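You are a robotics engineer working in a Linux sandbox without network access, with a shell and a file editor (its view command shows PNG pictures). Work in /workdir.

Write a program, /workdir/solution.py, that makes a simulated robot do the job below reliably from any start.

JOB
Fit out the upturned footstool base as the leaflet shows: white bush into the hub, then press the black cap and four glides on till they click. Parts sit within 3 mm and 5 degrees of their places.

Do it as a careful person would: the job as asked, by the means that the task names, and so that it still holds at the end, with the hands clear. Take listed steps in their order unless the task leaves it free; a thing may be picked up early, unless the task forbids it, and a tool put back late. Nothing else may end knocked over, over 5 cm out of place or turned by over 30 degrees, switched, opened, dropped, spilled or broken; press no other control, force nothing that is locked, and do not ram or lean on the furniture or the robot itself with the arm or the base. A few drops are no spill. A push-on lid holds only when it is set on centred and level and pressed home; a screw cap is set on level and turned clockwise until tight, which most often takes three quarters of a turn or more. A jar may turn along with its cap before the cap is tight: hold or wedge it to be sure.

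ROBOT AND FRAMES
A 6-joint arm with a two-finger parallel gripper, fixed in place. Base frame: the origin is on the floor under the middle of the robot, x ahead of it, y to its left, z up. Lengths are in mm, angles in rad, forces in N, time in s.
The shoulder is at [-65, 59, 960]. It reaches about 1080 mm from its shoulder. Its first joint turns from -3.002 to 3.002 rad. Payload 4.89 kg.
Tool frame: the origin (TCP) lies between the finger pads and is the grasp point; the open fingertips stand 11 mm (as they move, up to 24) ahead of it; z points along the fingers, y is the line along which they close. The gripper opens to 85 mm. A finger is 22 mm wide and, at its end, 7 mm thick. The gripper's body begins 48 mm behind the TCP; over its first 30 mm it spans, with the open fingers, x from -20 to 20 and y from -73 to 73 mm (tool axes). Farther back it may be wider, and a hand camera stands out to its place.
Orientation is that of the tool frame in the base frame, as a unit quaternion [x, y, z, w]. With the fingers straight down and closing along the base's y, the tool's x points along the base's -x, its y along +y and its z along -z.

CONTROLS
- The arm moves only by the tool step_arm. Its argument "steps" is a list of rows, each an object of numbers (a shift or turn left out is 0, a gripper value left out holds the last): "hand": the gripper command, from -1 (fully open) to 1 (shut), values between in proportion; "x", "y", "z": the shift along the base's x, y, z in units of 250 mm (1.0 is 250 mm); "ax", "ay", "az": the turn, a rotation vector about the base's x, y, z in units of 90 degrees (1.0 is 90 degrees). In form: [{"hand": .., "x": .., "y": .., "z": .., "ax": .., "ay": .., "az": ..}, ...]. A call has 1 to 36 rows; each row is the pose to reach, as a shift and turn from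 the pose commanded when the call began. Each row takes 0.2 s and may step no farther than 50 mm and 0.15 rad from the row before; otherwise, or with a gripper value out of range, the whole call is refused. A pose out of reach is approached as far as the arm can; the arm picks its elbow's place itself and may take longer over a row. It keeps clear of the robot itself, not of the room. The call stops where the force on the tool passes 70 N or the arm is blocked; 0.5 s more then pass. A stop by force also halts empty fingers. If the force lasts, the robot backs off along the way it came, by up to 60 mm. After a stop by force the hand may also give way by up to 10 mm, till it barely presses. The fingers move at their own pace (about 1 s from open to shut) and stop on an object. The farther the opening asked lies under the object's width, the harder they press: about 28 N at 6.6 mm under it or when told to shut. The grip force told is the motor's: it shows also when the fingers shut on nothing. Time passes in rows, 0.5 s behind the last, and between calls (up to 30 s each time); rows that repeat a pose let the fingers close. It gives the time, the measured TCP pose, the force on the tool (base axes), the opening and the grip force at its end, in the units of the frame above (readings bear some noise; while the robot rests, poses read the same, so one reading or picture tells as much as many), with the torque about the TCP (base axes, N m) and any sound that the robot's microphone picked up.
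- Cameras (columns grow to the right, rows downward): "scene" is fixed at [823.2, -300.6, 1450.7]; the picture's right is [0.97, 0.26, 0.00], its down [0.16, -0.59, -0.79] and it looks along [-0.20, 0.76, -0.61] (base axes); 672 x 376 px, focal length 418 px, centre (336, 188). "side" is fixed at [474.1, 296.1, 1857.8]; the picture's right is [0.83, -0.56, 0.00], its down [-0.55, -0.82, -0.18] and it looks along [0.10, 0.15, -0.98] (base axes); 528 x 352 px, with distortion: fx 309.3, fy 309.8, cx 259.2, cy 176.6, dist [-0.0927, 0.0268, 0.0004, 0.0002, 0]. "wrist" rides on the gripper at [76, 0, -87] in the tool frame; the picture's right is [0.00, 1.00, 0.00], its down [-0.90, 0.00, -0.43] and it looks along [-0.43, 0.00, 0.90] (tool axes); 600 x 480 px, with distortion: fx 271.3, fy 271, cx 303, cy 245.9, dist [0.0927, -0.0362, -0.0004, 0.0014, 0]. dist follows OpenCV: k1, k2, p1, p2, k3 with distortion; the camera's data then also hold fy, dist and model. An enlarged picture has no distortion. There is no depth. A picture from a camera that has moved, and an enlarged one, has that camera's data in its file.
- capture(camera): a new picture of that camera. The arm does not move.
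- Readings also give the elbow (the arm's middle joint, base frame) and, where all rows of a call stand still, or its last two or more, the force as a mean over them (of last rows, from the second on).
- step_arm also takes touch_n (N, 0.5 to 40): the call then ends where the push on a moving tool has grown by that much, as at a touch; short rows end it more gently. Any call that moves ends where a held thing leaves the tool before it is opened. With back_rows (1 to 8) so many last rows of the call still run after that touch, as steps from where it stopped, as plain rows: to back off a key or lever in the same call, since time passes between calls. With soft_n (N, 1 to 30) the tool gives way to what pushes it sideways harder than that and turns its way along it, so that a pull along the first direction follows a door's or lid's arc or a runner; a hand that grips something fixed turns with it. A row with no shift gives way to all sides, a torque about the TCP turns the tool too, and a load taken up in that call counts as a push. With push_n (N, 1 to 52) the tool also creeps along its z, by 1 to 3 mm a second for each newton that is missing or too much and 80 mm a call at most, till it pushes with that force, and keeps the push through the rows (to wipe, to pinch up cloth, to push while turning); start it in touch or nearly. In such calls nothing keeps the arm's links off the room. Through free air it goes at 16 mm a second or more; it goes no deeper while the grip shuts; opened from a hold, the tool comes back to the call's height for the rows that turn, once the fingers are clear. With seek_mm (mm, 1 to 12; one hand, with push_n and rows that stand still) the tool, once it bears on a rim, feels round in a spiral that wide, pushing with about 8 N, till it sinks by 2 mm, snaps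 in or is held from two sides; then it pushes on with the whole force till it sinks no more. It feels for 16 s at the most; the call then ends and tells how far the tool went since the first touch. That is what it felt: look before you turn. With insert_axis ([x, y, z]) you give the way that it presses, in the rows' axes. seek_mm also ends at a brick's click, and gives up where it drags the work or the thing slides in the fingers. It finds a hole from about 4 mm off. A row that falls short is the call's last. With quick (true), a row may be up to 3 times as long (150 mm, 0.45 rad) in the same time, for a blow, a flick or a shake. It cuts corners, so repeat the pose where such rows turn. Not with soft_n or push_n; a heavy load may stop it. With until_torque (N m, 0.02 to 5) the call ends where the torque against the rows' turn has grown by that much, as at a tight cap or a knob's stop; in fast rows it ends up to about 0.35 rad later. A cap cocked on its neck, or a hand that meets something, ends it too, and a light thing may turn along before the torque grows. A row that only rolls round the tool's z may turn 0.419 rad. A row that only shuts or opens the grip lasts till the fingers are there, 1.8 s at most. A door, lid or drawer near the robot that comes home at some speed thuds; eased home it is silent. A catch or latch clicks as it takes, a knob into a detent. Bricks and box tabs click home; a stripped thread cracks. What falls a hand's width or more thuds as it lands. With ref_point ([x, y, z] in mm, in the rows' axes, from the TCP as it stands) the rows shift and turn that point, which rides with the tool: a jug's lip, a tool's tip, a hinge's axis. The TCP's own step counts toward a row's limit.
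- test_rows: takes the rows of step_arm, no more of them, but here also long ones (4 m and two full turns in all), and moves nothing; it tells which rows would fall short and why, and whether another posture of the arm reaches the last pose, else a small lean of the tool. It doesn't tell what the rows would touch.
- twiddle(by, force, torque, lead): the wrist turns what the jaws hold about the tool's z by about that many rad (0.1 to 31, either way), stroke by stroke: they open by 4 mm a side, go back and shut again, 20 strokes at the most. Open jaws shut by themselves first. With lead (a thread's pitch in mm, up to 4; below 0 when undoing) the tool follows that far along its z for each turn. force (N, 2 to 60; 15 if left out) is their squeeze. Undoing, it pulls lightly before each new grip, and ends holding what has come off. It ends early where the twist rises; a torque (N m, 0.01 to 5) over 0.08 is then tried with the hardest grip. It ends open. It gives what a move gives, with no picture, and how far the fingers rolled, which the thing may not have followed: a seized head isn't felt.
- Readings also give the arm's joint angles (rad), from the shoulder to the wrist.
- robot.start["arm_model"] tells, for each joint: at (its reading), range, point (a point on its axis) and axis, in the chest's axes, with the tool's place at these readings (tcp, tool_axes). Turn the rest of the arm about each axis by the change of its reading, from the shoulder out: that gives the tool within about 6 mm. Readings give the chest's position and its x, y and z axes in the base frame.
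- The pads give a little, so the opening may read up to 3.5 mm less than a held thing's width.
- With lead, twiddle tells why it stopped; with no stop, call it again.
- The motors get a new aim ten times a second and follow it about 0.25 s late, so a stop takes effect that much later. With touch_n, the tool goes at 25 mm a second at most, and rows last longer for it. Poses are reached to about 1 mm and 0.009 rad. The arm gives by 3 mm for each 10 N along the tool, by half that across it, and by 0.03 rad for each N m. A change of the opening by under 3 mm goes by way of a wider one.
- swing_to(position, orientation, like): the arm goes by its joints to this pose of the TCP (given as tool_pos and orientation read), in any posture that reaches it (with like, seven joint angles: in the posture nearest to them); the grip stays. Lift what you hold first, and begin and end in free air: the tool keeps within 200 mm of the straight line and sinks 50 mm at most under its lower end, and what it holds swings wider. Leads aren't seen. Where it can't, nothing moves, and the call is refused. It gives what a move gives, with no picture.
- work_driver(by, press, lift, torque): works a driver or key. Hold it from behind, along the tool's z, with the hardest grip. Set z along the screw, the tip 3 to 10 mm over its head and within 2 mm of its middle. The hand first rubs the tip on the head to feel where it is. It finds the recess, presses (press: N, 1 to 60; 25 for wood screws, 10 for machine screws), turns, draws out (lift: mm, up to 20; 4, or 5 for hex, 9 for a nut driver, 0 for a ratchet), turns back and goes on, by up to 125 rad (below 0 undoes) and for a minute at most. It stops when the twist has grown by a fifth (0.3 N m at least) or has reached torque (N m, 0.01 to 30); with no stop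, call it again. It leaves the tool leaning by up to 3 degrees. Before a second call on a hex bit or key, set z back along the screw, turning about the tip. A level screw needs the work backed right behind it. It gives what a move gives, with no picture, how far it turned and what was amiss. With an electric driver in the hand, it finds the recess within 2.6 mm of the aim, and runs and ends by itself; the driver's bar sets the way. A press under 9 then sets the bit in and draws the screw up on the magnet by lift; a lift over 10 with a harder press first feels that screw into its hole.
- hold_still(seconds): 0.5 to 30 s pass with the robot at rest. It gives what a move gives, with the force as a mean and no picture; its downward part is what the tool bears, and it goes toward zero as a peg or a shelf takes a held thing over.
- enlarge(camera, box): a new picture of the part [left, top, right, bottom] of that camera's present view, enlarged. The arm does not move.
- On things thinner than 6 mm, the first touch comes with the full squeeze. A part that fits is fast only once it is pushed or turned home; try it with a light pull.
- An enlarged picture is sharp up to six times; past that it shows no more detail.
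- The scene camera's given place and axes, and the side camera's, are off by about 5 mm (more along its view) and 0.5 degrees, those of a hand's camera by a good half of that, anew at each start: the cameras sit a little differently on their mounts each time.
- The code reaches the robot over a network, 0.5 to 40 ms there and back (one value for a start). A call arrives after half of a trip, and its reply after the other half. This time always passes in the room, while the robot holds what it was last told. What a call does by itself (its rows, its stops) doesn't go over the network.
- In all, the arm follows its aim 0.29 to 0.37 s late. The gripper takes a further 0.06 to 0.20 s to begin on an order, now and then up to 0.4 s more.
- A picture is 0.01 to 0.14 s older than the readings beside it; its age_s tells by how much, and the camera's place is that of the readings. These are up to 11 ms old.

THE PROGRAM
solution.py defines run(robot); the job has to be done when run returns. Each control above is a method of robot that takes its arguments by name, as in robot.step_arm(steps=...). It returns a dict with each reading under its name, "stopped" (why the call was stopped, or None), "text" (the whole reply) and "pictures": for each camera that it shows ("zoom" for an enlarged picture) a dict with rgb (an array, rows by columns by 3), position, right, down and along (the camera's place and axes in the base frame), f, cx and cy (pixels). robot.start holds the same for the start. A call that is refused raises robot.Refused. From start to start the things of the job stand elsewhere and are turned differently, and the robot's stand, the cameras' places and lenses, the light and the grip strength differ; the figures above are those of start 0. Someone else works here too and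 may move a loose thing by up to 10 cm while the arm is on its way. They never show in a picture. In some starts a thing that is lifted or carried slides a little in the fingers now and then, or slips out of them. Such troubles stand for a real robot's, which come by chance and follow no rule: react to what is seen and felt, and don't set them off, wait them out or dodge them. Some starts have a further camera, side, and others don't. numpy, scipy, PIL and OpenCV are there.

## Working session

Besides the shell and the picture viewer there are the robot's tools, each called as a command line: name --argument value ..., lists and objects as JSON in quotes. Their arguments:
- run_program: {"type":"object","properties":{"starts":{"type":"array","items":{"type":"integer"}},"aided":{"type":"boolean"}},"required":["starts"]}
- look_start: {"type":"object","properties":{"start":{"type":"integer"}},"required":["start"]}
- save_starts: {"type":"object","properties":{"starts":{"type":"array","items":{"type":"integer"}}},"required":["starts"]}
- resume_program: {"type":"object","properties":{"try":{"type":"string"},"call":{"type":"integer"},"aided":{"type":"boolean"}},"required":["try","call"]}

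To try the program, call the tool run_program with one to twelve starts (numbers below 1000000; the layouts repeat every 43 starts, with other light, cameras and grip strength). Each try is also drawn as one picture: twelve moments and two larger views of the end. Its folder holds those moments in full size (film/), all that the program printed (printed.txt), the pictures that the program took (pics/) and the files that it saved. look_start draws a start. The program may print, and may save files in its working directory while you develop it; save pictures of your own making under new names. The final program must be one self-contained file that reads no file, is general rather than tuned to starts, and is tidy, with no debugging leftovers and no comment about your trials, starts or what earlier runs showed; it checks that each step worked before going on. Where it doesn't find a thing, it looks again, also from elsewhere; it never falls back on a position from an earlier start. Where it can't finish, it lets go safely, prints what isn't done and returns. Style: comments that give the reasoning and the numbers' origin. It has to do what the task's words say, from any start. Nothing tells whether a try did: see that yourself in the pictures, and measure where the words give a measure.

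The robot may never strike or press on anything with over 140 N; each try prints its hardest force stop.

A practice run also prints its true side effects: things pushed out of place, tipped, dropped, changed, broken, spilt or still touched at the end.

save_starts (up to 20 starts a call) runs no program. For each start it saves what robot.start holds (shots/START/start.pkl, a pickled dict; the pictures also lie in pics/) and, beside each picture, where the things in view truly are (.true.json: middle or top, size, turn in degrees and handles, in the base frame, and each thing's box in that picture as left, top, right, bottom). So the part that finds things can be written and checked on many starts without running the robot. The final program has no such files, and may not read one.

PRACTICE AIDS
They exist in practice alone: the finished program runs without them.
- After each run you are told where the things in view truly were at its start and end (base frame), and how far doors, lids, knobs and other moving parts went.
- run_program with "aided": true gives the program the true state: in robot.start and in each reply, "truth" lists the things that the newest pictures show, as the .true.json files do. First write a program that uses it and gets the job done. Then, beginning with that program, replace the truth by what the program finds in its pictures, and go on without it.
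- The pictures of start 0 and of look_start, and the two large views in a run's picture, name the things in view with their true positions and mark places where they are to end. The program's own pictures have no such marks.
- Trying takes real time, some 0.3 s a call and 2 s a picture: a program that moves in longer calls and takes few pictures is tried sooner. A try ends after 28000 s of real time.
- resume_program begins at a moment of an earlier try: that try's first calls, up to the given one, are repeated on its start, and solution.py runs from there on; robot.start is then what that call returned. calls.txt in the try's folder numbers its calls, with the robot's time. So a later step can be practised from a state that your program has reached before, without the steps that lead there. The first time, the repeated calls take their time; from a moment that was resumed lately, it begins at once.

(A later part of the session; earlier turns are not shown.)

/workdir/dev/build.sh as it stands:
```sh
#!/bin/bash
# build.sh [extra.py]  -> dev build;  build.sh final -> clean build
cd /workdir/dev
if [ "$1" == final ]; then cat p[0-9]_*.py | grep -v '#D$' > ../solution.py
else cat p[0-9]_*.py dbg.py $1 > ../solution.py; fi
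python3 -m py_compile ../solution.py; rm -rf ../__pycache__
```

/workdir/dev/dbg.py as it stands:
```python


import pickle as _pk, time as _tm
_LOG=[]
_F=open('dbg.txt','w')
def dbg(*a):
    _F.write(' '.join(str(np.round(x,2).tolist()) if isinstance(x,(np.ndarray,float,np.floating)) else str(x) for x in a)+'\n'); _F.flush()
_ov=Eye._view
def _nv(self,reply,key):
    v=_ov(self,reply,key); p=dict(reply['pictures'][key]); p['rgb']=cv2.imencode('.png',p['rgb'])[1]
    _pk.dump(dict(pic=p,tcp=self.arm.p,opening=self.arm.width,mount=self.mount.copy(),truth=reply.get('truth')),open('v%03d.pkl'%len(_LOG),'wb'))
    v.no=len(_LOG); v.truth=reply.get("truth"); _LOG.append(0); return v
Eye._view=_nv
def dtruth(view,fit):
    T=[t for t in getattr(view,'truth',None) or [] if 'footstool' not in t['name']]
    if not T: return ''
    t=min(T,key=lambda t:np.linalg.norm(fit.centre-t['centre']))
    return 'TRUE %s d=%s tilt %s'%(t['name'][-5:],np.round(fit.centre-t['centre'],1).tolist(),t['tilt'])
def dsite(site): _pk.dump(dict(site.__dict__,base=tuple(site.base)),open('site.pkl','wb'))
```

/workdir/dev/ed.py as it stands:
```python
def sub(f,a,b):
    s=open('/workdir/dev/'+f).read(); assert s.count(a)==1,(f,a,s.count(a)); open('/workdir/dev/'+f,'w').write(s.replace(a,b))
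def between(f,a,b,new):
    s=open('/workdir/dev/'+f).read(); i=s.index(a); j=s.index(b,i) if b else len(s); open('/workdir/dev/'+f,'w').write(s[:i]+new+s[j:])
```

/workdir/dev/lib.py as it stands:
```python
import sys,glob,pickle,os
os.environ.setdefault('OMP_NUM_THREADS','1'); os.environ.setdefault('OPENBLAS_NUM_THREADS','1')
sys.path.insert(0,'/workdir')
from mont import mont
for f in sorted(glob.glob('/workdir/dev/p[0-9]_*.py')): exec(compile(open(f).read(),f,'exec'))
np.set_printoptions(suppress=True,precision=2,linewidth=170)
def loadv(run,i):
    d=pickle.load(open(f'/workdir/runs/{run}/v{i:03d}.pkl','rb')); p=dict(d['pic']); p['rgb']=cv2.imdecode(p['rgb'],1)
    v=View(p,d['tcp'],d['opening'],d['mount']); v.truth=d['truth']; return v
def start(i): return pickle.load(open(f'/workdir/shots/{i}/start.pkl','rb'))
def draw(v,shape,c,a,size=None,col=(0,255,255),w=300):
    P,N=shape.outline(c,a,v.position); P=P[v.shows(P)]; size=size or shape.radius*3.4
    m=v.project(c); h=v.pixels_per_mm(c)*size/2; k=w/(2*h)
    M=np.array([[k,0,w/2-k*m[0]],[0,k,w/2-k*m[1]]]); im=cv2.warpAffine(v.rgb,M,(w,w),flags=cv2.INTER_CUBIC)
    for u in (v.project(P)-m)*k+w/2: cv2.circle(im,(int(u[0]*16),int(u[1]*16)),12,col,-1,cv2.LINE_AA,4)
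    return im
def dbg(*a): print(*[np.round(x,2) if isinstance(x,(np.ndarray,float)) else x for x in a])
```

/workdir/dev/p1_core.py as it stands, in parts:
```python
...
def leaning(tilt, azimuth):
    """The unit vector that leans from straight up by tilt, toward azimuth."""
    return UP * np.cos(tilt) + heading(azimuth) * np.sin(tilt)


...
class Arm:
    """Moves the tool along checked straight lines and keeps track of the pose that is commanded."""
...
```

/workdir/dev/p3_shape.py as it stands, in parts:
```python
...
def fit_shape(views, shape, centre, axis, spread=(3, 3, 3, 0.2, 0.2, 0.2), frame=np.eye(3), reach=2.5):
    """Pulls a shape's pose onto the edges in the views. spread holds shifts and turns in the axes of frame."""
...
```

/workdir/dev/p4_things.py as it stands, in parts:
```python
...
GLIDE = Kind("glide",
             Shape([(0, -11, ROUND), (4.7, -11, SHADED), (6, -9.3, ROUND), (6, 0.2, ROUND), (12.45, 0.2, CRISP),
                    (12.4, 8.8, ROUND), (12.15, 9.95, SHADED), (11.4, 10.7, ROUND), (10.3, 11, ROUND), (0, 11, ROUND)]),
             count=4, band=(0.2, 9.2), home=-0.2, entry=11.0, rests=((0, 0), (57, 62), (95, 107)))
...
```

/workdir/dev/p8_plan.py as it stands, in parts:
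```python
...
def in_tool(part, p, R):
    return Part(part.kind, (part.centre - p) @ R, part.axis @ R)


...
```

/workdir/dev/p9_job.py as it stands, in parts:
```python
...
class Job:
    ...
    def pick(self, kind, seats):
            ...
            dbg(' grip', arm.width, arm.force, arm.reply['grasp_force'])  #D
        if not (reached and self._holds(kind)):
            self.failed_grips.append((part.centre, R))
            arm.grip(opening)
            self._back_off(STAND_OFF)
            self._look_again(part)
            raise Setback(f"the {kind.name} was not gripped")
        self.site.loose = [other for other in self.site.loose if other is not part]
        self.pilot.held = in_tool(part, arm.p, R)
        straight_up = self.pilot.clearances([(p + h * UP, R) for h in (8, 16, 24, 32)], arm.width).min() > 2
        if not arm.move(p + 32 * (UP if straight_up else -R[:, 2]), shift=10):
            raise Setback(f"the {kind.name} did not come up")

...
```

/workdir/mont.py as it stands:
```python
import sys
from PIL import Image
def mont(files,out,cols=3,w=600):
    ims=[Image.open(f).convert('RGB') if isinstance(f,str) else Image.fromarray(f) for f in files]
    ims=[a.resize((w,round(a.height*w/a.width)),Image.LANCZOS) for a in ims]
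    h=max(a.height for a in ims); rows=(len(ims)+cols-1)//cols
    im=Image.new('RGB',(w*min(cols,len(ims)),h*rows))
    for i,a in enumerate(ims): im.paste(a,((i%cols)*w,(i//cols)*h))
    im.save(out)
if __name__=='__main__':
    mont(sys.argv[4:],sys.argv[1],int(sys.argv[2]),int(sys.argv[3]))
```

```bash
cd /workdir; grep -E '^(PICK|PUT|SETB| pre | at | grip| hand| seat| in | touch| press| down)' runs/014_start28/dbg.txt | cut -c1-150 | head -90
```

```text
PICK white bush [422.17, 683.84, 752.71] tilt 180.0 lean 45.0 cam 0.71 held [-2.2, -0.0, 14.69] 56.0
 pre 45 0.98 [-0.43, 0.38, -0.22] TRUE  bush d=[-0.2, 0.3, 0.6] tilt 180
 at True [0.29, 0.35, -0.34] [0.5, 0.5, 0.2] None
 grip 38.8 [-0.13, 0.17, 0.2] 21.3
 hand 46 0.74 moved [-5.1, 0.45, 6.5] 0.0 tilt 180.0 TRUE  bush d=[-1.8, 1.7, 24.6] tilt 180
SETBACK the white bush does not show in the fingers
PICK white bush [424.56, 683.83, 752.71] tilt 180.0 lean 45.0 cam 0.71 held [-2.2, -0.0, 14.69] 56.0
 pre 50 0.96 [-0.45, -0.06, -0.23] TRUE  bush d=[-0.9, 0.8, 0.6] tilt 180
 at True [0.86, 1.51, -1.33] [-0.5, 0.1, 0.1] None
 grip 38.5 [0.18, 0.02, -0.05] 20.9
 hand 51 0.91 moved [-1.19, 0.89, 0.62] 0.0 tilt 180.0 TRUE  bush d=[-0.5, 0.5, 0.0] tilt 180
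PUT [480.14, 593.94, 773.33] tilt 100.0 lean 35.0
 down [0.15, -0.34, 1.01] [-0.7, -0.2, -0.4] None
PICK white bush [489.49, 593.77, 768.88] tilt 69.5 lean 39.5 cam 0.64 held [3.75, -0.0, 22.99] 56.0
 pre 54 0.79 [-0.29, -0.01, -0.13] TRUE  bush d=[-0.8, 0.8, 0.8] tilt 69
 at True [0.7, -0.14, -0.8] [0.3, 0.4, 0.1] None
 grip 38.4 [-0.07, -0.04, 1.65] 20.9
 hand 55 0.7 moved [-3.37, -0.31, 2.48] 0.0 tilt 69.5 TRUE  bush d=[-1.1, 0.7, -3.3] tilt 70
 seat 56 4 0.93 [-0.29, 0.09, 0.0]
 hand 57 0.67 moved [-1.63, 0.23, 1.06] 0.0 tilt 0.0 TRUE  bush d=[-1.3, 1.3, -0.0] tilt 3
 hand 58 0.68 moved [0.08, 0.18, -0.17] 0.0 tilt 0.0 TRUE  bush d=[-1.1, 0.8, -0.4] tilt 3
 hand 59 0.69 moved [0.51, -0.13, 0.29] 0.0 tilt 0.0 TRUE  bush d=[-0.9, 1.1, -0.5] tilt 3
 in depth 2.05 off [-0.32, 0.66, 21.55] [-0.3, 0.7, 0.1] stopped in row 7: the force on 0
SETBACK the white bush did not go in
 hand 60 0.68 moved [-0.43, 0.1, -0.36] 0.0 tilt 0.0 TRUE  bush d=[-1.4, 1.4, 0.3] tilt 3
 seat 61 4 0.92 [-0.35, -0.04, 0.0]
 hand 62 0.71 moved [0.22, 0.22, -0.15] 0.0 tilt 0.0 TRUE  bush d=[-0.9, 1.0, -0.1] tilt 3
 hand 63 0.7 moved [0.39, -0.12, 0.14] 0.0 tilt 0.0 TRUE  bush d=[-1.1, 1.0, -0.5] tilt 3
 in depth 23.83 off [-0.46, 0.39, -0.23] [-1.7, 2.6, 1.5] None 0
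 touch [-0.08, -0.6, -0.65] [-1.0, 0.5, 0.3] stopped in row 8: the force on 0
 press 14 [0.12, -0.2, -0.65] [-0.9, -0.7, 1.2] stopped in row 4: the force on 0
PICK black cap [921.01, 215.91, 754.57] tilt 31.17 lean 1.17 cam -0.02 held [-7.15, -0.0, 16.06] 47.9
 pre 64 1.0 [0.23, 0.18, 0.13] TRUE t cap d=[0.0, 0.6, 0.4] tilt 31
 at True [0.45, 0.62, -0.24] [0.7, -0.1, -0.2] None
 grip 32.3 [0.0, 0.08, 0.03] 21.7
 hand 65 0.83 moved [0.5, 0.68, -0.27] 0.0 tilt 31.17 TRUE t cap d=[-0.0, -0.3, 0.4] tilt 31
 seat 66 4 0.79 [-0.44, 0.11, 0.0]
 hand 67 0.8 moved [-0.23, -0.05, 0.26] 0.0 tilt 0.0 TRUE t cap d=[-0.8, 0.6, -0.2] tilt 2
 hand 68 0.81 moved [0.21, 0.11, 0.34] 0.0 tilt 0.0 TRUE t cap d=[-0.4, -0.0, 0.3] tilt 2
 in depth 5.29 off [-0.36, -0.44, -0.99] [2.4, 0.9, 1.0] None 0
 touch [0.31, -0.24, 0.71] [0.4, 0.6, 0.2] stopped in row 6: the force on 0
 press 14 [0.11, -0.04, -0.49] [0.5, 0.1, 0.5] stopped in row 5: the force on 1
PICK glide [845.51, 327.39, 762.71] tilt 0.0 lean 0.0 cam -0.0 held [0.0, 0.0, 21.71] 40.9
 pre 69 0.99 [-0.12, -0.28, -0.06] TRUE glide d=[-0.4, 0.1, 0.8] tilt 0
 at True [0.01, -0.49, 0.82] [-0.5, 0.5, 0.3] None
 grip 24.8 [0.13, -0.05, -0.03] 26.7
 hand 70 0.86 moved [-0.31, -0.21, -0.03] 0.0 tilt 0.0 TRUE glide d=[0.2, 0.2, 0.3] tilt 1
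 seat 71 0 0.97 [0.02, -0.09, 0.0]
 hand 72 0.79 moved [-0.07, -0.24, -0.34] 0.0 tilt 0.0 TRUE glide d=[0.6, -0.1, 0.1] tilt 3
 hand 73 0.83 moved [0.05, 0.05, -0.16] 0.0 tilt 0.0 TRUE glide d=[0.6, 0.2, 0.0] tilt 3
 hand 74 0.85 moved [-0.11, 0.22, 0.18] 0.0 tilt 0.0 TRUE glide d=[0.7, 0.2, -0.2] tilt 3
 in depth 7.06 off [0.1, -0.11, -0.36] [-0.5, 0.3, -0.6] None 1
 touch [-0.15, -1.43, -0.29] [0.3, 0.1, 0.7] stopped in row 7: the force on 2
 press 14 [-0.15, -1.43, -0.29] [-0.3, -0.3, 0.9] stopped in row 4: the force on 2
PICK glide [907.02, 301.2, 762.71] tilt 0.0 lean 0.0 cam -0.0 held [0.0, 0.0, 21.71] 40.9
 pre 75 1.0 [-0.24, -0.15, -0.12] TRUE glide d=[0.2, 0.0, 0.8] tilt 0
 at True [-0.65, 0.29, -0.58] [0.1, -0.8, -0.2] None
 grip 25.0 [-0.08, 0.02, 0.08] 26.5
 hand 76 0.86 moved [-0.1, 0.57, -0.38] 0.0 tilt 0.0 TRUE glide d=[0.5, -0.0, 0.4] tilt 0
 seat 77 3 0.9 [0.09, 0.24, 0.0]
 hand 78 0.89 moved [-0.2, 0.53, 2.85] 0.0 tilt 0.0 TRUE glide d=[-0.0, 0.6, 0.1] tilt 0
 hand 79 0.86 moved [0.05, -0.13, -0.12] 0.0 tilt 0.0 TRUE glide d=[0.1, 0.4, 0.5] tilt 0
 in depth 7.96 off [0.38, -1.0, 0.24] [-1.0, 1.0, -0.8] None 2
 touch [1.3, 0.03, -0.19] [0.2, 0.4, 0.7] stopped in row 7: the force on 3
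 press 14 [1.3, 0.03, -0.19] [0.3, -0.3, 0.3] stopped in row 4: the force on 3
PICK glide [336.52, 506.61, 762.71] tilt 0.0 lean 0.0 cam -0.0 held [0.0, 0.0, 21.71] 40.9
 pre 80 1.0 [0.06, 0.19, 0.03] TRUE glide d=[-0.5, 0.8, 0.7] tilt 0
 at True [0.72, -0.81, -1.28] [0.3, -0.1, 0.1] None
 grip 25.0 [0.07, -0.16, 0.02] 26.6
 hand 81 0.88 moved [-0.35, -0.2, 0.42] 0.0 tilt 0.0 TRUE glide d=[0.1, 1.1, 0.3] tilt 0
 seat 82 2 0.97 [0.3, 0.04, 0.0]
 hand 83 0.74 moved [0.24, -0.18, -0.21] 0.0 tilt 0.0 TRUE glide d=[0.2, 0.7, 0.9] tilt 0
 hand 84 0.78 moved [-0.29, -0.03, 0.31] 0.0 tilt 0.0 TRUE glide d=[0.8, 0.8, 0.7] tilt 0
 in depth 3.02 off [1.28, 0.21, 5.18] [-2.7, -1.8, -1.8] stopped in row 7: the force on 3
SETBACK the glide did not go in
 hand 85 0.76 moved [0.28, -0.33, 0.07] 0.0 tilt 0.0 TRUE glide d=[-0.2, 0.7, 0.1] tilt 0
 seat 86 2 0.97 [0.16, -0.07, 0.0]
 hand 87 0.78 moved [0.19, 0.35, 0.06] 0.0 tilt 0.0 TRUE glide d=[-0.2, 0.7, -0.1] tilt 0
 hand 88 0.76 moved [-0.29, -0.18, 0.41] 0.0 tilt 0.0 TRUE glide d=[0.6, 0.9, 0.1] tilt 0
 in depth 8.07 off [0.1, -0.28, 0.13] [0.0, -0.2, 0.0] None 3
 touch [-0.59, -0.58, -0.39] [0.9, 0.0, 0.6] stopped in row 7: the force on 4
 press 14 [-0.59, -0.38, -0.39] [0.6, -0.6, 0.5] stopped in row 4: the force on 4
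PICK glide [569.79, 665.11, 762.71] tilt 0.0 lean 0.0 cam -0.0 held [0.0, 0.0, 21.71] 40.9
 pre 89 0.96 [-0.11, 0.2, -0.05] TRUE glide d=[-0.1, 0.3, 0.8] tilt 0
 at True [0.09, 1.29, 0.62] [-0.8, 0.7, -0.2] None
 grip 25.0 [0.14, 0.12, 0.11] 26.0
 hand 90 0.86 moved [-0.49, 2.01, -0.04] 0.0 tilt 0.0 TRUE glide d=[0.3, 0.8, 0.2] tilt 2
 seat 91 1 0.89 [0.12, -0.26, 0.0]
 hand 92 0.79 moved [-0.13, -0.27, 0.3] 0.0 tilt 0.0 TRUE glide d=[0.1, -0.1, -0.0] tilt 2
 hand 93 0.79 moved [0.43, 0.51, -0.13] 0.0 tilt 0.0 TRUE glide d=[0.5, 0.6, 1.0] tilt 2
```

```bash
cd /workdir/dev; python3 - <<'E'
from ed import *
sub('p9_job.py','''        self.pilot.held = in_tool(part, arm.p, R)
''','''        held = in_tool(part, arm.p, R)
        self.pilot.held = held._replace(centre=held.centre * [1, 0, 1])          # the fingers have centred it
''')
E
cat >> dbg.py <<'E'
_M=open('moves.txt','w'); _os=Arm._step
def _ns(self,poses,**o):
    a0,p0=self.aim_p.copy(),self.p.copy(); r=_os(self,poses,**o)
    _M.write(repr((len(poses),list(o),r,np.round(poses[-1][0]-a0,2).tolist(),np.round(p0-a0,2).tolist(),np.round(self.p-poses[-1][0],2).tolist(),round(self.opening),self.reply['time_s']))+'\n'); _M.flush(); return r
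Arm._step=_ns
E
./build.sh; rm -rf ../runs/014*/v*.pkl
```

```text
(no output)
```

run_program --starts '[6,8,9,13,16,17,20,33,37,42]' --aided true

```text
start 6: the program ran to its end; ended at 513 s after 337 calls; force stops 0; side effects: none; picture: runs/015_start6/film.png
truly, at the start (base frame, mm): white hub bush middle [578.0, 745.0, 763.0], turned 89.0 degrees; black post cap middle [915.0, 460.0, 758.0], turned 128.0 degrees; grey foot glide middle [352.0, 595.0, 762.0], turned 47.0 degrees; grey foot glide middle [518.0, 790.0, 750.0], turned 42.0 degrees; grey foot glide middle [727.0, 199.0, 762.0], turned -112.0 degrees; grey foot glide middle [829.0, 278.0, 762.0], turned -121.0 degrees; footstool base middle [665.0, 481.0, 799.0], turned -45.0 degrees
truly, at the end (base frame, mm): white hub bush middle [665.0, 481.0, 822.0], turned 75.0 degrees; black post cap middle [665.0, 481.0, 841.0], turned 135.0 degrees; grey foot glide middle [528.0, 481.0, 847.0], turned 31.0 degrees; grey foot glide middle [665.0, 618.0, 847.0], turned -6.0 degrees; grey foot glide middle [802.0, 481.0, 847.0], turned -99.0 degrees; grey foot glide middle [665.0, 344.0, 847.0], turned -111.0 degrees; footstool base middle [665.0, 481.0, 799.0], turned -45.0 degrees; footstool job board middle [665.0, 481.0, 753.0], turned -45.0 degrees; footstool leaflet middle [856.0, 739.0, 873.0], turned -42.0 degrees

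start 8: the program ran to its end; ended at 465 s after 311 calls; force stops 0; side effects: none; picture: runs/015_start8/film.png
truly, at the start (base frame, mm): white hub bush middle [441.0, 694.0, 763.0], turned -57.0 degrees; black post cap middle [718.0, 210.0, 758.0], turned -66.0 degrees; grey foot glide middle [315.0, 511.0, 762.0], turned -152.0 degrees; grey foot glide middle [332.0, 623.0, 762.0], turned 141.0 degrees; grey foot glide middle [742.0, 116.0, 751.0], turned 127.0 degrees; grey foot glide middle [722.0, 303.0, 762.0], turned 148.0 degrees; footstool base middle [559.0, 445.0, 799.0], turned -45.0 degrees; footstool job board middle [559.0, 445.0, 753.0], turned -45.0 degrees
truly, at the end (base frame, mm): white hub bush middle [559.0, 445.0, 822.0], turned -75.0 degrees; black post cap middle [559.0, 445.0, 841.0], turned -35.0 degrees; grey foot glide middle [422.0, 445.0, 847.0], turned -169.0 degrees; grey foot glide middle [559.0, 582.0, 847.0], turned 124.0 degrees; grey foot glide middle [559.0, 308.0, 847.0], turned -174.0 degrees; grey foot glide middle [696.0, 446.0, 847.0], turned 161.0 degrees; footstool base middle [559.0, 445.0, 799.0], turned -45.0 degrees; footstool job board middle [559.0, 445.0, 753.0], turned -45.0 degrees; footstool leaflet middle [785.0, 668.0, 873.0], turned -54.0 degrees

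start 9: the program ran to its end; ended at 557 s after 352 calls; force stops 0; side effects: none; picture: runs/015_start9/film.png
truly, at the start (base frame, mm): white hub bush middle [517.0, 650.0, 757.0], turned 141.0 degrees; black post cap middle [911.0, 155.0, 758.0], turned -42.0 degrees; grey foot glide middle [412.0, 356.0, 762.0], turned -169.0 degrees; grey foot glide middle [582.0, 583.0, 762.0], turned -178.0 degrees; grey foot glide middle [915.0, 280.0, 762.0], turned -128.0 degrees; grey foot glide middle [799.0, 215.0, 762.0], turned 39.0 degrees; footstool base middle [665.0, 339.0, 799.0], turned -45.0 degrees
truly, at the end (base frame, mm): white hub bush middle [665.0, 340.0, 822.0], turned 106.0 degrees; black post cap middle [665.0, 339.0, 841.0], turned -27.0 degrees; grey foot glide middle [528.0, 339.0, 847.0], turned -170.0 degrees; grey foot glide middle [665.0, 476.0, 847.0], turned 175.0 degrees; grey foot glide middle [802.0, 339.0, 847.0], turned -129.0 degrees; grey foot glide middle [665.0, 202.0, 847.0], turned 34.0 degrees; footstool base middle [665.0, 339.0, 799.0], turned -45.0 degrees; footstool job board middle [665.0, 339.0, 753.0], turned -45.0 degrees
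Trying again: the glide was not gripped

start 13: the program ran to its end; ended at 894 s after 520 calls; force stops 0; side effects: none; picture: runs/015_start13/film.png
truly, at the start (base frame, mm): white hub bush middle [483.0, 761.0, 757.0], turned -154.0 degrees; black post cap middle [694.0, 205.0, 758.0], turned -130.0 degrees; grey foot glide middle [571.0, 740.0, 762.0], turned 158.0 degrees; grey foot glide middle [350.0, 497.0, 762.0], turned -121.0 degrees; grey foot glide middle [739.0, 301.0, 762.0], turned -127.0 degrees; grey foot glide middle [934.0, 358.0, 762.0], turned 160.0 degrees
truly, at the end (base frame, mm): white hub bush middle [629.0, 446.0, 822.0], turned 135.0 degrees; black post cap middle [629.0, 446.0, 841.0], turned -114.0 degrees; grey foot glide middle [629.0, 583.0, 847.0], turned 149.0 degrees; grey foot glide middle [492.0, 446.0, 847.0], turned -135.0 degrees; grey foot glide middle [629.0, 309.0, 847.0], turned -122.0 degrees; grey foot glide middle [766.0, 446.0, 847.0], turned 176.0 degrees; footstool base middle [629.0, 446.0, 799.0], turned -45.0 degrees; footstool job board middle [629.0, 445.0, 753.0], turned -45.0 degrees
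Trying again: the black cap did not go in

start 16: the program ran to its end; ended at 407 s after 290 calls; force stops 0; side effects: none; picture: runs/015_start16/film.png
truly, at the start (base frame, mm): white hub bush middle [713.0, -449.0, 763.0], turned 53.0 degrees; black post cap middle [205.0, -607.0, 758.0], turned 91.0 degrees; grey foot glide middle [625.0, -488.0, 762.0], turned -179.0 degrees; grey foot glide middle [616.0, -436.0, 762.0], turned -179.0 degrees; grey foot glide middle [229.0, -555.0, 762.0], turned 132.0 degrees; grey foot glide middle [111.0, -438.0, 762.0], turned 123.0 degrees
truly, at the end (base frame, mm): white hub bush middle [420.0, -460.0, 822.0], turned 25.0 degrees; black post cap middle [420.0, -460.0, 841.0], turned 114.0 degrees; grey foot glide middle [517.0, -557.0, 847.0], turned 168.0 degrees; grey foot glide middle [517.0, -363.0, 847.0], turned -178.0 degrees; grey foot glide middle [323.0, -557.0, 847.0], turned 148.0 degrees; grey foot glide middle [323.0, -363.0, 847.0], turned 153.0 degrees; footstool base middle [420.0, -460.0, 799.0], turned -180.0 degrees; footstool job board middle [420.0, -460.0, 753.0], turned -180.0 degrees

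start 17: the program ran to its end; ended at 510 s after 331 calls; force stops 0; side effects: none; picture: runs/015_start17/film.png
truly, at the start (base frame, mm): white hub bush middle [526.0, 617.0, 763.0], turned 32.0 degrees; black post cap middle [735.0, 59.0, 758.0], turned -26.0 degrees; grey foot glide middle [370.0, 400.0, 762.0], turned -114.0 degrees; grey foot glide middle [375.0, 490.0, 761.0], turned 47.0 degrees; grey foot glide middle [773.0, 254.0, 762.0], turned -147.0 degrees; grey foot glide middle [820.0, 170.0, 762.0], turned 37.0 degrees
truly, at the end (base frame, mm): white hub bush middle [594.0, 340.0, 822.0], turned 3.0 degrees; black post cap middle [594.0, 339.0, 841.0], turned -6.0 degrees; grey foot glide middle [457.0, 339.0, 847.0], turned -122.0 degrees; grey foot glide middle [594.0, 476.0, 847.0], turned -21.0 degrees; grey foot glide middle [731.0, 339.0, 847.0], turned -144.0 degrees; grey foot glide middle [594.0, 202.0, 847.0], turned 37.0 degrees; footstool base middle [594.0, 339.0, 799.0], turned -45.0 degrees; footstool job board middle [594.0, 339.0, 753.0], turned -45.0 degrees; footstool leaflet middle [884.0, 501.0, 873.0], turned -46.0 degrees
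Trying again: the arm was stopped on its way (stopped in row 2: the held thing left the tool; the commanded pose is now the measured one)

start 20: the program ran to its end; ended at 478 s after 331 calls; force stops 0; side effects: none; picture: runs/015_start20/film.png
truly, at the start (base frame, mm): white hub bush middle [422.0, 653.0, 763.0], turned 52.0 degrees; black post cap middle [526.0, 125.0, 758.0], turned 168.0 degrees; grey foot glide middle [674.0, 609.0, 762.0], turned -96.0 degrees; grey foot glide middle [620.0, 650.0, 762.0], turned 110.0 degrees; grey foot glide middle [593.0, 101.0, 751.0], turned -133.0 degrees; grey foot glide middle [446.0, 146.0, 762.0], turned -35.0 degrees; footstool base middle [560.0, 420.0, 799.0], turned -90.0 degrees
truly, at the end (base frame, mm): white hub bush middle [560.0, 420.0, 822.0], turned 51.0 degrees; black post cap middle [560.0, 420.0, 841.0], turned -162.0 degrees; grey foot glide middle [657.0, 517.0, 847.0], turned -98.0 degrees; grey foot glide middle [463.0, 517.0, 847.0], turned 107.0 degrees; grey foot glide middle [657.0, 323.0, 847.0], turned -119.0 degrees; grey foot glide middle [463.0, 323.0, 847.0], turned -19.0 degrees; footstool base middle [560.0, 420.0, 799.0], turned -90.0 degrees; footstool job board middle [560.0, 420.0, 753.0], turned -90.0 degrees; footstool leaflet middle [885.0, 455.0, 873.0], turned -84.0 degrees
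Trying again: the white bush was not gripped

start 33: the program ran to its end; ended at 492 s after 360 calls; force stops 0; side effects: none; picture: runs/015_start33/film.png
truly, at the start (base frame, mm): white hub bush middle [534.0, 745.0, 763.0], turned 50.0 degrees; black post cap middle [739.0, 193.0, 758.0], turned -10.0 degrees; grey foot glide middle [472.0, 547.0, 762.0], turned -158.0 degrees; grey foot glide middle [362.0, 633.0, 750.0], turned -30.0 degrees; grey foot glide middle [772.0, 305.0, 762.0], turned -58.0 degrees; grey foot glide middle [812.0, 204.0, 762.0], turned -69.0 degrees; footstool base middle [665.0, 481.0, 799.0], turned -45.0 degrees
truly, at the end (base frame, mm): white hub bush middle [665.0, 481.0, 822.0], turned 31.0 degrees; black post cap middle [665.0, 481.0, 842.0], turned 20.0 degrees; grey foot glide middle [528.0, 481.0, 847.0], turned -160.0 degrees; grey foot glide middle [665.0, 618.0, 847.0], turned -81.0 degrees; grey foot glide middle [665.0, 344.0, 847.0], turned -59.0 degrees; grey foot glide middle [802.0, 481.0, 847.0], turned -54.0 degrees; footstool base middle [665.0, 481.0, 799.0], turned -45.0 degrees; footstool job board middle [665.0, 481.0, 753.0], turned -45.0 degrees; footstool leaflet middle [788.0, 787.0, 873.0], turned -44.0 degrees
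Trying again: the glide did not go in
Trying again: the glide did not go in
Trying again: the glide did not go in

start 37: the program ran to its end; ended at 238 s after 151 calls; force stops 0; side effects: fs cap is still touched; picture: runs/015_start37/film.png
truly, at the start (base frame, mm): white hub bush middle [459.0, 599.0, 763.0], turned 18.0 degrees; black post cap middle [872.0, 239.0, 754.0], turned -123.0 degrees; grey foot glide middle [558.0, 681.0, 762.0], turned -52.0 degrees; grey foot glide middle [479.0, 817.0, 751.0], turned 161.0 degrees; grey foot glide middle [905.0, 298.0, 762.0], turned -50.0 degrees; grey foot glide middle [776.0, 230.0, 762.0], turned -158.0 degrees; footstool base middle [700.0, 516.0, 799.0], turned -45.0 degrees; footstool job board middle [700.0, 516.0, 753.0], turned -45.0 degrees
truly, at the end (base frame, mm): white hub bush middle [700.0, 516.0, 822.0], turned -6.0 degrees; black post cap middle [875.0, 238.0, 863.0], turned -123.0 degrees; grey foot glide middle [558.0, 681.0, 762.0], turned -52.0 degrees; grey foot glide middle [479.0, 817.0, 751.0], turned 161.0 degrees; grey foot glide middle [905.0, 298.0, 762.0], turned -50.0 degrees; grey foot glide middle [776.0, 230.0, 762.0], turned -158.0 degrees; footstool base middle [700.0, 516.0, 799.0], turned -45.0 degrees; footstool job board middle [700.0, 516.0, 753.0], turned -45.0 degrees
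Not done: there is no place to set the black cap down

start 42: the program ran to its end; ended at 601 s after 392 calls; force stops 0; side effects: none; picture: runs/015_start42/film.png
truly, at the start (base frame, mm): white hub bush middle [670.0, 439.0, 763.0], turned -121.0 degrees; black post cap middle [554.0, -101.0, 753.0], turned -102.0 degrees; grey foot glide middle [491.0, 554.0, 752.0], turned 10.0 degrees; grey foot glide middle [548.0, 522.0, 762.0], turned -11.0 degrees; grey foot glide middle [662.0, 38.0, 762.0], turned 11.0 degrees; grey foot glide middle [411.0, -19.0, 762.0], turned -86.0 degrees; footstool base middle [560.0, 220.0, 799.0], turned -90.0 degrees; footstool job board middle [560.0, 220.0, 753.0], turned -90.0 degrees
truly, at the end (base frame, mm): white hub bush middle [560.0, 220.0, 822.0], turned -136.0 degrees; black post cap middle [560.0, 220.0, 841.0], turned -55.0 degrees; grey foot glide middle [463.0, 317.0, 847.0], turned -51.0 degrees; grey foot glide middle [657.0, 317.0, 847.0], turned 169.0 degrees; grey foot glide middle [657.0, 123.0, 847.0], turned 27.0 degrees; grey foot glide middle [463.0, 123.0, 847.0], turned -55.0 degrees; footstool base middle [560.0, 220.0, 799.0], turned -90.0 degrees; footstool job board middle [560.0, 220.0, 753.0], turned -90.0 degrees; footstool leaflet middle [855.0, 256.0, 873.0], turned -88.0 degrees
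Trying again: the glide did not go in
Trying again: the glide was not gripped
```

```bash
cd /workdir; cat > dev/sb.sh <<'E'
#!/bin/bash
# context of setbacks
n=$1; shift
for r in "$@"; do grep -v -E '^(spots| swung| insp)' /workdir/runs/$r/dbg.txt | grep -B$n -A${A:-0} SETB | cut -c1-135 | sed "s/^SETB/$r SETB/"; done
E
chmod +x dev/sb.sh; A=1 dev/sb.sh 3 015_start9 015_start20 015_start42 015_start13 015_start17; dev/sb.sh 2 015_start33; tail -7 runs/015_start37/dbg.txt | cut -c1-150; python3 - <<'E'
import glob,numpy as np
np.set_printoptions(precision=2,suppress=True)
M=[eval(l) for f in glob.glob('runs/015*/moves.txt') for l in open(f)]
M=[m for m in M if m[2]]
L=np.array([np.linalg.norm(m[3]) for m in M]); E0=np.array([m[4] for m in M]); E=np.array([m[5] for m in M]); D=np.array([m[3] for m in M]); T=np.array([bool(m[1]) for m in M])
for a,b in ((0,.01),(.01,1),(1,3),(3,12),(12,20),(20,40),(40,100),(100,2000)):
  for t in (0,1):
    k=(L>=a)&(L<b)&(T==t)
    if k.sum()>5: print(a,b,t,k.sum(),'sd',E[k].std(0),'max',np.abs(E[k]).max().round(1),'corr prev',np.corrcoef(E0[k].ravel(),E[k].ravel())[0,1].round(2),'along',np.mean(np.sum(E[k]*D[k],1)/np.maximum(L[k],1e-6)).round(2),'sd change',(E[k]-E0[k]).std().round(2))
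E
```

```text
 at True [0.73, 0.3, 0.78] [-0.2, -0.4, 0.2] None
 grip 16.5 [-0.04, -0.13, -0.04] 0.0
   both glide [723.82, 221.11, 762.05] 1.04 0.9 72.5 TRUE glide d=[-0.2, -0.9, 0.0] tilt 0
015_start9 SETBACK the glide was not gripped
PICK glide [723.82, 221.11, 762.27] tilt 0.0 lean 30.0 cam -0.5 held [-0.65, -0.0, 22.21] 40.9
 at True [0.31, 0.34, 0.88] [-0.9, 0.5, 0.6] None
 grip 31.2 [0.08, -0.04, -0.16] 0.1
   both white bush [463.15, 611.36, 763.09] 0.19 0.94 283.0 TRUE  bush d=[0.1, 0.4, 0.1] tilt 0
015_start20 SETBACK the white bush was not gripped
PICK white bush [463.15, 611.36, 763.69] tilt 0.0 lean 0.0 cam -0.0 held [0.0, 0.0, 23.99] 56.0
 hand 61 0.99 moved [0.31, -0.31, 0.18] 0.0 tilt 0.0 TRUE glide d=[0.6, -1.0, 0.5] tilt 0
 hand 62 0.97 moved [0.25, 0.19, 0.3] 0.0 tilt 0.0 TRUE glide d=[0.6, -1.2, 0.4] tilt 0
 in depth 2.3 off [0.5, -0.09, 2.9] [-1.9, 0.1, -1.2] stopped in row 6: the force on 2
015_start42 SETBACK the glide did not go in
 hand 63 0.97 moved [-0.16, -0.2, -0.83] 0.0 tilt 0.0 TRUE glide d=[1.0, -1.2, 0.5] tilt 0
--
 at True [0.15, -0.44, -0.21] [0.2, -0.7, 0.6] None
 grip 15.9 [0.04, -0.14, 0.13] 0.2
   both glide [454.89, 497.63, 761.89] 179.74 0.96 100.0 TRUE glide d=[-0.1, -0.4, -0.1] tilt 180
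015_start42 SETBACK the glide was not gripped
PICK glide [454.89, 497.63, 762.67] tilt 180.0 lean 37.5 cam -0.61 held [4.64, -0.0, 16.66] 40.9
 hand 119 0.8 moved [0.02, -0.18, -0.39] 0.0 tilt 0.0 TRUE t cap d=[0.3, -0.3, -0.5] tilt 0
 hand 120 0.83 moved [0.1, -0.25, 0.24] 0.0 tilt 0.0 TRUE t cap d=[0.2, 0.2, -0.9] tilt 0
 in depth 2.05 off [0.6, 0.35, 5.25] [-0.3, -1.2, 0.1] stopped in row 7: the force on 0
015_start13 SETBACK the black cap did not go in
 hand 121 0.76 moved [-0.01, 0.54, -0.25] 0.0 tilt 0.0 TRUE t cap d=[0.8, 0.2, -0.1] tilt 0
 at True [-0.41, -0.2, -0.19] [-1.0, -0.4, -0.4] None
 grip 32.1 [0.14, 0.16, 0.21] 32.4
 hand 50 0.83 moved [-0.57, 0.29, 0.69] 0.0 tilt 0.0 TRUE t cap d=[-0.4, 0.4, 0.0] tilt 0
015_start17 SETBACK the arm was stopped on its way (stopped in row 2: the held thing left the tool; the commanded pose is now the measured one)
   both black cap [704.14, 120.47, 774.41] 0.51 0.85 91.5 TRUE t cap d=[-0.9, -0.5, 0.4] tilt 0
 hand 68 0.85 moved [0.27, -0.15, -0.67] 0.0 tilt 0.0 TRUE glide d=[-0.7, -1.4, 1.0] tilt 2
 in depth 1.12 off [0.15, -0.57, 7.08] [-0.2, -0.4, -0.5] stopped in row 7: the force on 2
015_start33 SETBACK the glide did not go in
--
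 hand 72 0.82 moved [0.14, -0.17, -0.44] 0.0 tilt 0.0 TRUE glide d=[-0.4, -1.1, 0.9] tilt 2
 in depth 1.03 off [-0.06, -0.39, 5.67] [-0.1, -1.3, 0.9] stopped in row 7: the force on 2
015_start33 SETBACK the glide did not go in
--
 hand 77 0.86 moved [-0.11, -0.08, -0.23] 0.0 tilt 0.0 TRUE glide d=[-0.1, -0.7, 0.6] tilt 2
 in depth 0.29 off [0.96, 0.11, 6.41] [-0.2, -1.0, 1.2] stopped in row 6: the force on 2
015_start33 SETBACK the glide did not go in
 press 14 [0.82, 0.09, -0.25] [1.3, 0.7, 10.4] None 0
PICK black cap [872.63, 238.99, 754.63] tilt 34.5 lean 12.0 cam -0.21 held [-7.23, 0.0, 16.02] 47.9
 pre 50 0.98 [0.39, -0.14, 0.21] TRUE t cap d=[1.0, -0.1, 0.3] tilt 35
 at True [0.75, -0.95, 0.95] [-0.1, 0.0, 0.3] None
 grip 31.7 [-0.03, -0.01, 0.14] 33.2
 swung 0.87 21.84
 hand 51 0.79 moved [0.75, -0.09, 0.15] 0.0 tilt 34.5 TRUE t cap d=[0.8, -0.6, 0.0] tilt 34
0 0.01 0 350 sd [0.71 0.8  0.8 ] max 4.2 corr prev 0.94 along 0.0 sd change 0.26
0.01 1 0 143 sd [0.47 0.45 0.48] max 1.6 corr prev 0.18 along -0.04 sd change 0.47
1 3 0 57 sd [0.43 0.53 0.45] max 1.7 corr prev 0.23 along -0.07 sd change 0.54
3 12 0 28 sd [0.67 0.71 0.57] max 2.6 corr prev 0.71 along -0.24 sd change 0.49
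3 12 1 83 sd [0.59 0.53 2.25] max 8.2 corr prev 0.47 along -0.53 sd change 1.26
12 20 0 51 sd [0.81 0.82 1.  ] max 3.0 corr prev 0.76 along -0.08 sd change 0.6
12 20 1 41 sd [0.57 0.51 0.77] max 2.8 corr prev 0.41 along -0.52 sd change 0.62
20 40 0 218 sd [0.77 0.93 0.81] max 4.3 corr prev 0.41 along -0.09 sd change 1.05
20 40 1 15 sd [0.52 0.41 1.1 ] max 2.0 corr prev 0.32 along -0.22 sd change 0.83
40 100 0 257 sd [0.81 1.03 0.92] max 5.1 corr prev 0.48 along 0.06 sd change 0.9
40 100 1 69 sd [0.62 0.6  0.73] max 2.2 corr prev 0.37 along 0.13 sd change 0.99
100 2000 0 436 sd [1.08 1.09 0.93] max 5.1 corr prev 0.15 along -0.01 sd change 1.29
```

```bash
cd /workdir; grep -v -E '^(spots| swung| insp)' runs/015_start33/dbg.txt | grep -B9 -A16 -m1 SETB | cut -c1-135; head -3 runs/015_start33/dbg.txt | cut -c1-200; cd dev;  python3 - <<'E'
from lib import *
mont([loadv('015_start33',i).rgb for i in (66,68,70,72,77,81)],'../pics/a.png',3,500)
E
```

```text
 pre 63 0.81 [0.16, -0.17, 0.07] TRUE glide d=[-2.1, 1.2, 0.8] tilt 57
 at True [-0.07, 0.14, -0.14] [-0.9, 0.4, 0.2] None
 grip 24.8 [0.01, -0.16, -0.1] 33.8
 hand 64 0.5 moved [-1.88, 1.61, 3.11] 0.0 tilt 47.46 TRUE glide d=[-3.0, 1.0, -2.6] tilt 57
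 seat 65 1 0.97 [0.27, -0.17, 0.0]
 hand 66 0.55 moved [0.35, -1.03, 0.72] 0.0 tilt 0.0 TRUE glide d=[-0.5, 3.7, -1.0] tilt 10
 hand 67 0.86 moved [3.9, -0.15, -2.11] 10.86 tilt 10.86 TRUE glide d=[-0.3, -0.8, 0.9] tilt 9
 hand 68 0.85 moved [0.27, -0.15, -0.67] 0.0 tilt 0.0 TRUE glide d=[-0.7, -1.4, 1.0] tilt 2
 in depth 1.12 off [0.15, -0.57, 7.08] [-0.2, -0.4, -0.5] stopped in row 7: the force on 2
SETBACK the glide did not go in
 hand 69 0.79 moved [-0.04, -0.21, 0.39] 0.0 tilt 0.0 TRUE glide d=[0.0, -0.9, 0.6] tilt 2
 seat 70 1 0.96 [0.13, -0.06, 0.0]
 hand 71 0.85 moved [-0.36, 0.34, 0.18] 0.0 tilt 0.0 TRUE glide d=[-0.7, -0.6, 0.7] tilt 2
 hand 72 0.82 moved [0.14, -0.17, -0.44] 0.0 tilt 0.0 TRUE glide d=[-0.4, -1.1, 0.9] tilt 2
 in depth 1.03 off [-0.06, -0.39, 5.67] [-0.1, -1.3, 0.9] stopped in row 7: the force on 2
SETBACK the glide did not go in
 hand 73 0.82 moved [0.04, 0.17, 0.45] 0.0 tilt 0.0 TRUE glide d=[-0.8, -0.9, 0.5] tilt 2
 seat 74 1 0.95 [0.45, -0.03, 0.0]
 hand 75 0.82 moved [-0.23, -0.1, 0.03] 0.0 tilt 0.0 TRUE glide d=[-0.0, -0.8, 0.7] tilt 2
 hand 76 0.8 moved [0.44, 0.07, -0.14] 0.0 tilt 0.0 TRUE glide d=[-0.8, -0.9, 0.6] tilt 2
 hand 77 0.86 moved [-0.11, -0.08, -0.23] 0.0 tilt 0.0 TRUE glide d=[-0.1, -0.7, 0.6] tilt 2
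 in depth 0.29 off [0.96, 0.11, 6.41] [-0.2, -1.0, 1.2] stopped in row 6: the force on 2
SETBACK the glide did not go in
 hand 78 0.87 moved [-0.22, -0.05, -0.22] 0.0 tilt 0.0 TRUE glide d=[-0.6, -1.1, 0.5] tilt 2
 seat 79 1 0.95 [0.24, -0.01, 0.0]
 hand 80 0.84 moved [-0.16, -0.0, -0.23] 0.0 tilt 0.0 TRUE glide d=[-0.1, -1.4, 0.5] tilt 2
calib 17 [1.78, 0.05, 3.08] [-0.17, 0.15, -0.05] [664.17, 481.02, 751.26] 0.08 0.07 0.13
site [663.32, 481.36, 751.26] [0.71, -0.7, 0.0] [214.0, 0.0, -340.0, 84.0]
spots 23 ([252.0, 585.0], 0.1) ([272.0, 603.0], 0.12) ([331.0, 618.0], 0.14) ([354.0, 639.0], 0.5) ([381.0, 665.0], 0.19) ([414.0, 701.0], 0.12) ([431.0, 724.0], 0.12)
```

View /workdir/pics/a.png

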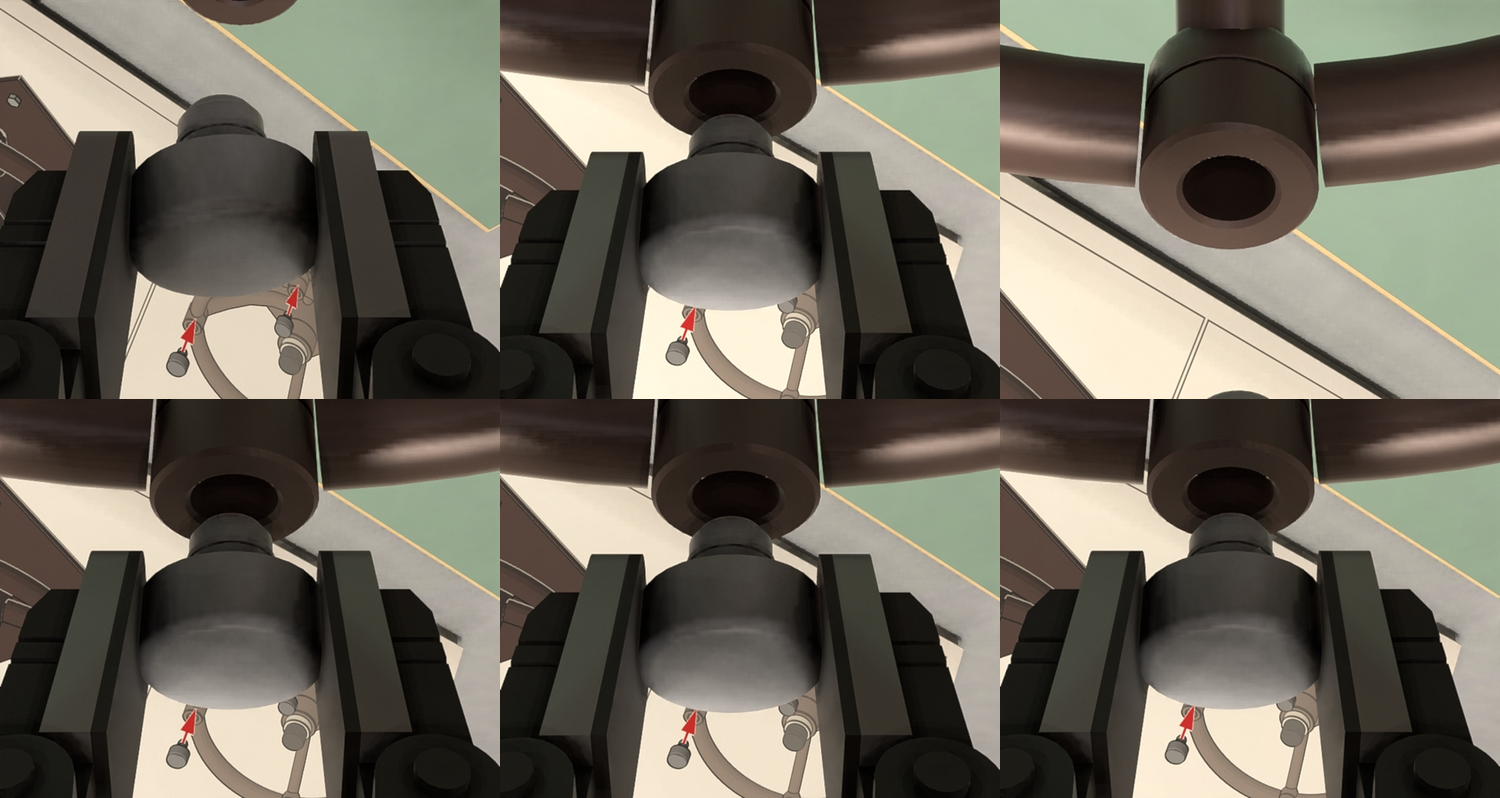

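```bash
cd /workdir/dev; grep -E 'both glide' ../runs/015_start{33,6,17,42}/dbg.txt | grep -v 'tilt 0' | cut -c17-150; grep -E '^ hand' ../runs/015_start42/dbg.txt | grep -v 'tilt 0.0' | cut -c1-130;  python3 - <<'E'
from lib import *
ims=[]
for run,i in (('015_start33',66),('015_start33',63),('015_start42',57)):
    v=loadv(run,i); t=[t for t in v.truth if 'glide' in t['name']]; t=min(t,key=lambda t:np.linalg.norm(t['centre']-v.tcp)); c=np.array(t['centre'])
    f=max([fit_shape([v],GLIDE.shape,c,leaning(np.radians(t['tilt']),az)) for az in np.arange(12)*np.pi/6],key=lambda f:f.merit)
    a=draw(v,GLIDE.shape,f.centre,f.axis,w=500,size=36); b=draw(v,GLIDE.shape,f.centre+[0,0,0],f.axis,w=500,size=36,col=(0,0,0)); ims.append(np.clip(255*(a/255.)**0.6,0,255).astype(np.uint8))
mont(ims,'../pics/a.png',3,500)
E
```

```text
t33/dbg.txt:   both glide [359.66, 634.09, 750.75] 47.66 0.67 34.5 TRUE glide d=[-2.3, 1.1, 0.7] tilt 57
t33/dbg.txt:   both glide [359.67, 634.2, 750.99] 47.46 0.68 53.5 TRUE glide d=[-2.3, 1.2, 1.0] tilt 57
t6/dbg.txt:   both glide [516.78, 790.56, 750.94] 47.95 0.68 35.5 TRUE glide d=[-1.2, 0.6, 0.9] tilt 57
t6/dbg.txt:   both glide [516.9, 790.75, 751.24] 47.97 0.63 41.0 TRUE glide d=[-1.1, 0.7, 1.2] tilt 57
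t6/dbg.txt:   both glide [516.78, 700.31, 760.43] 57.43 0.76 50.0 TRUE glide d=[0.8, -0.7, -0.6] tilt 57
t17/dbg.txt:   both glide [374.54, 489.92, 760.66] 57.77 0.79 59.5 TRUE glide d=[-0.5, -0.1, -0.3] tilt 57
t42/dbg.txt:   both glide [491.14, 553.41, 752.4] 94.76 0.76 68.5 TRUE glide d=[0.1, -0.6, 0.4] tilt 95
t42/dbg.txt:   both glide [454.89, 497.63, 761.89] 179.74 0.96 100.0 TRUE glide d=[-0.1, -0.4, -0.1] tilt 180
t42/dbg.txt:   both glide [602.04, 488.03, 758.98] 44.05 0.74 48.0 TRUE glide d=[0.0, -1.0, -2.0] tilt 57
t42/dbg.txt:   both glide [609.12, 479.08, 761.7] 57.93 0.81 61.0 TRUE glide d=[0.1, -0.9, 0.7] tilt 57
 hand 49 0.97 moved [-0.79, 0.08, 0.44] 0.0 tilt 27.13 TRUE t cap d=[0.5, -1.3, 0.0] tilt 27
 hand 73 0.87 moved [0.5, -0.42, 0.67] 0.0 tilt 180.0 TRUE glide d=[0.1, -0.3, 0.0] tilt 180
 hand 77 0.79 moved [-1.01, 0.14, 2.01] 0.0 tilt 44.05 TRUE glide d=[-0.8, 1.1, -2.5] tilt 56
 hand 82 0.85 moved [-0.84, -0.33, 0.97] 0.0 tilt 94.76 TRUE glide d=[0.1, 0.2, 0.2] tilt 95
 hand 89 0.93 moved [0.66, -0.1, -0.77] 0.0 tilt 57.93 TRUE glide d=[-0.1, -0.5, 0.9] tilt 58
```

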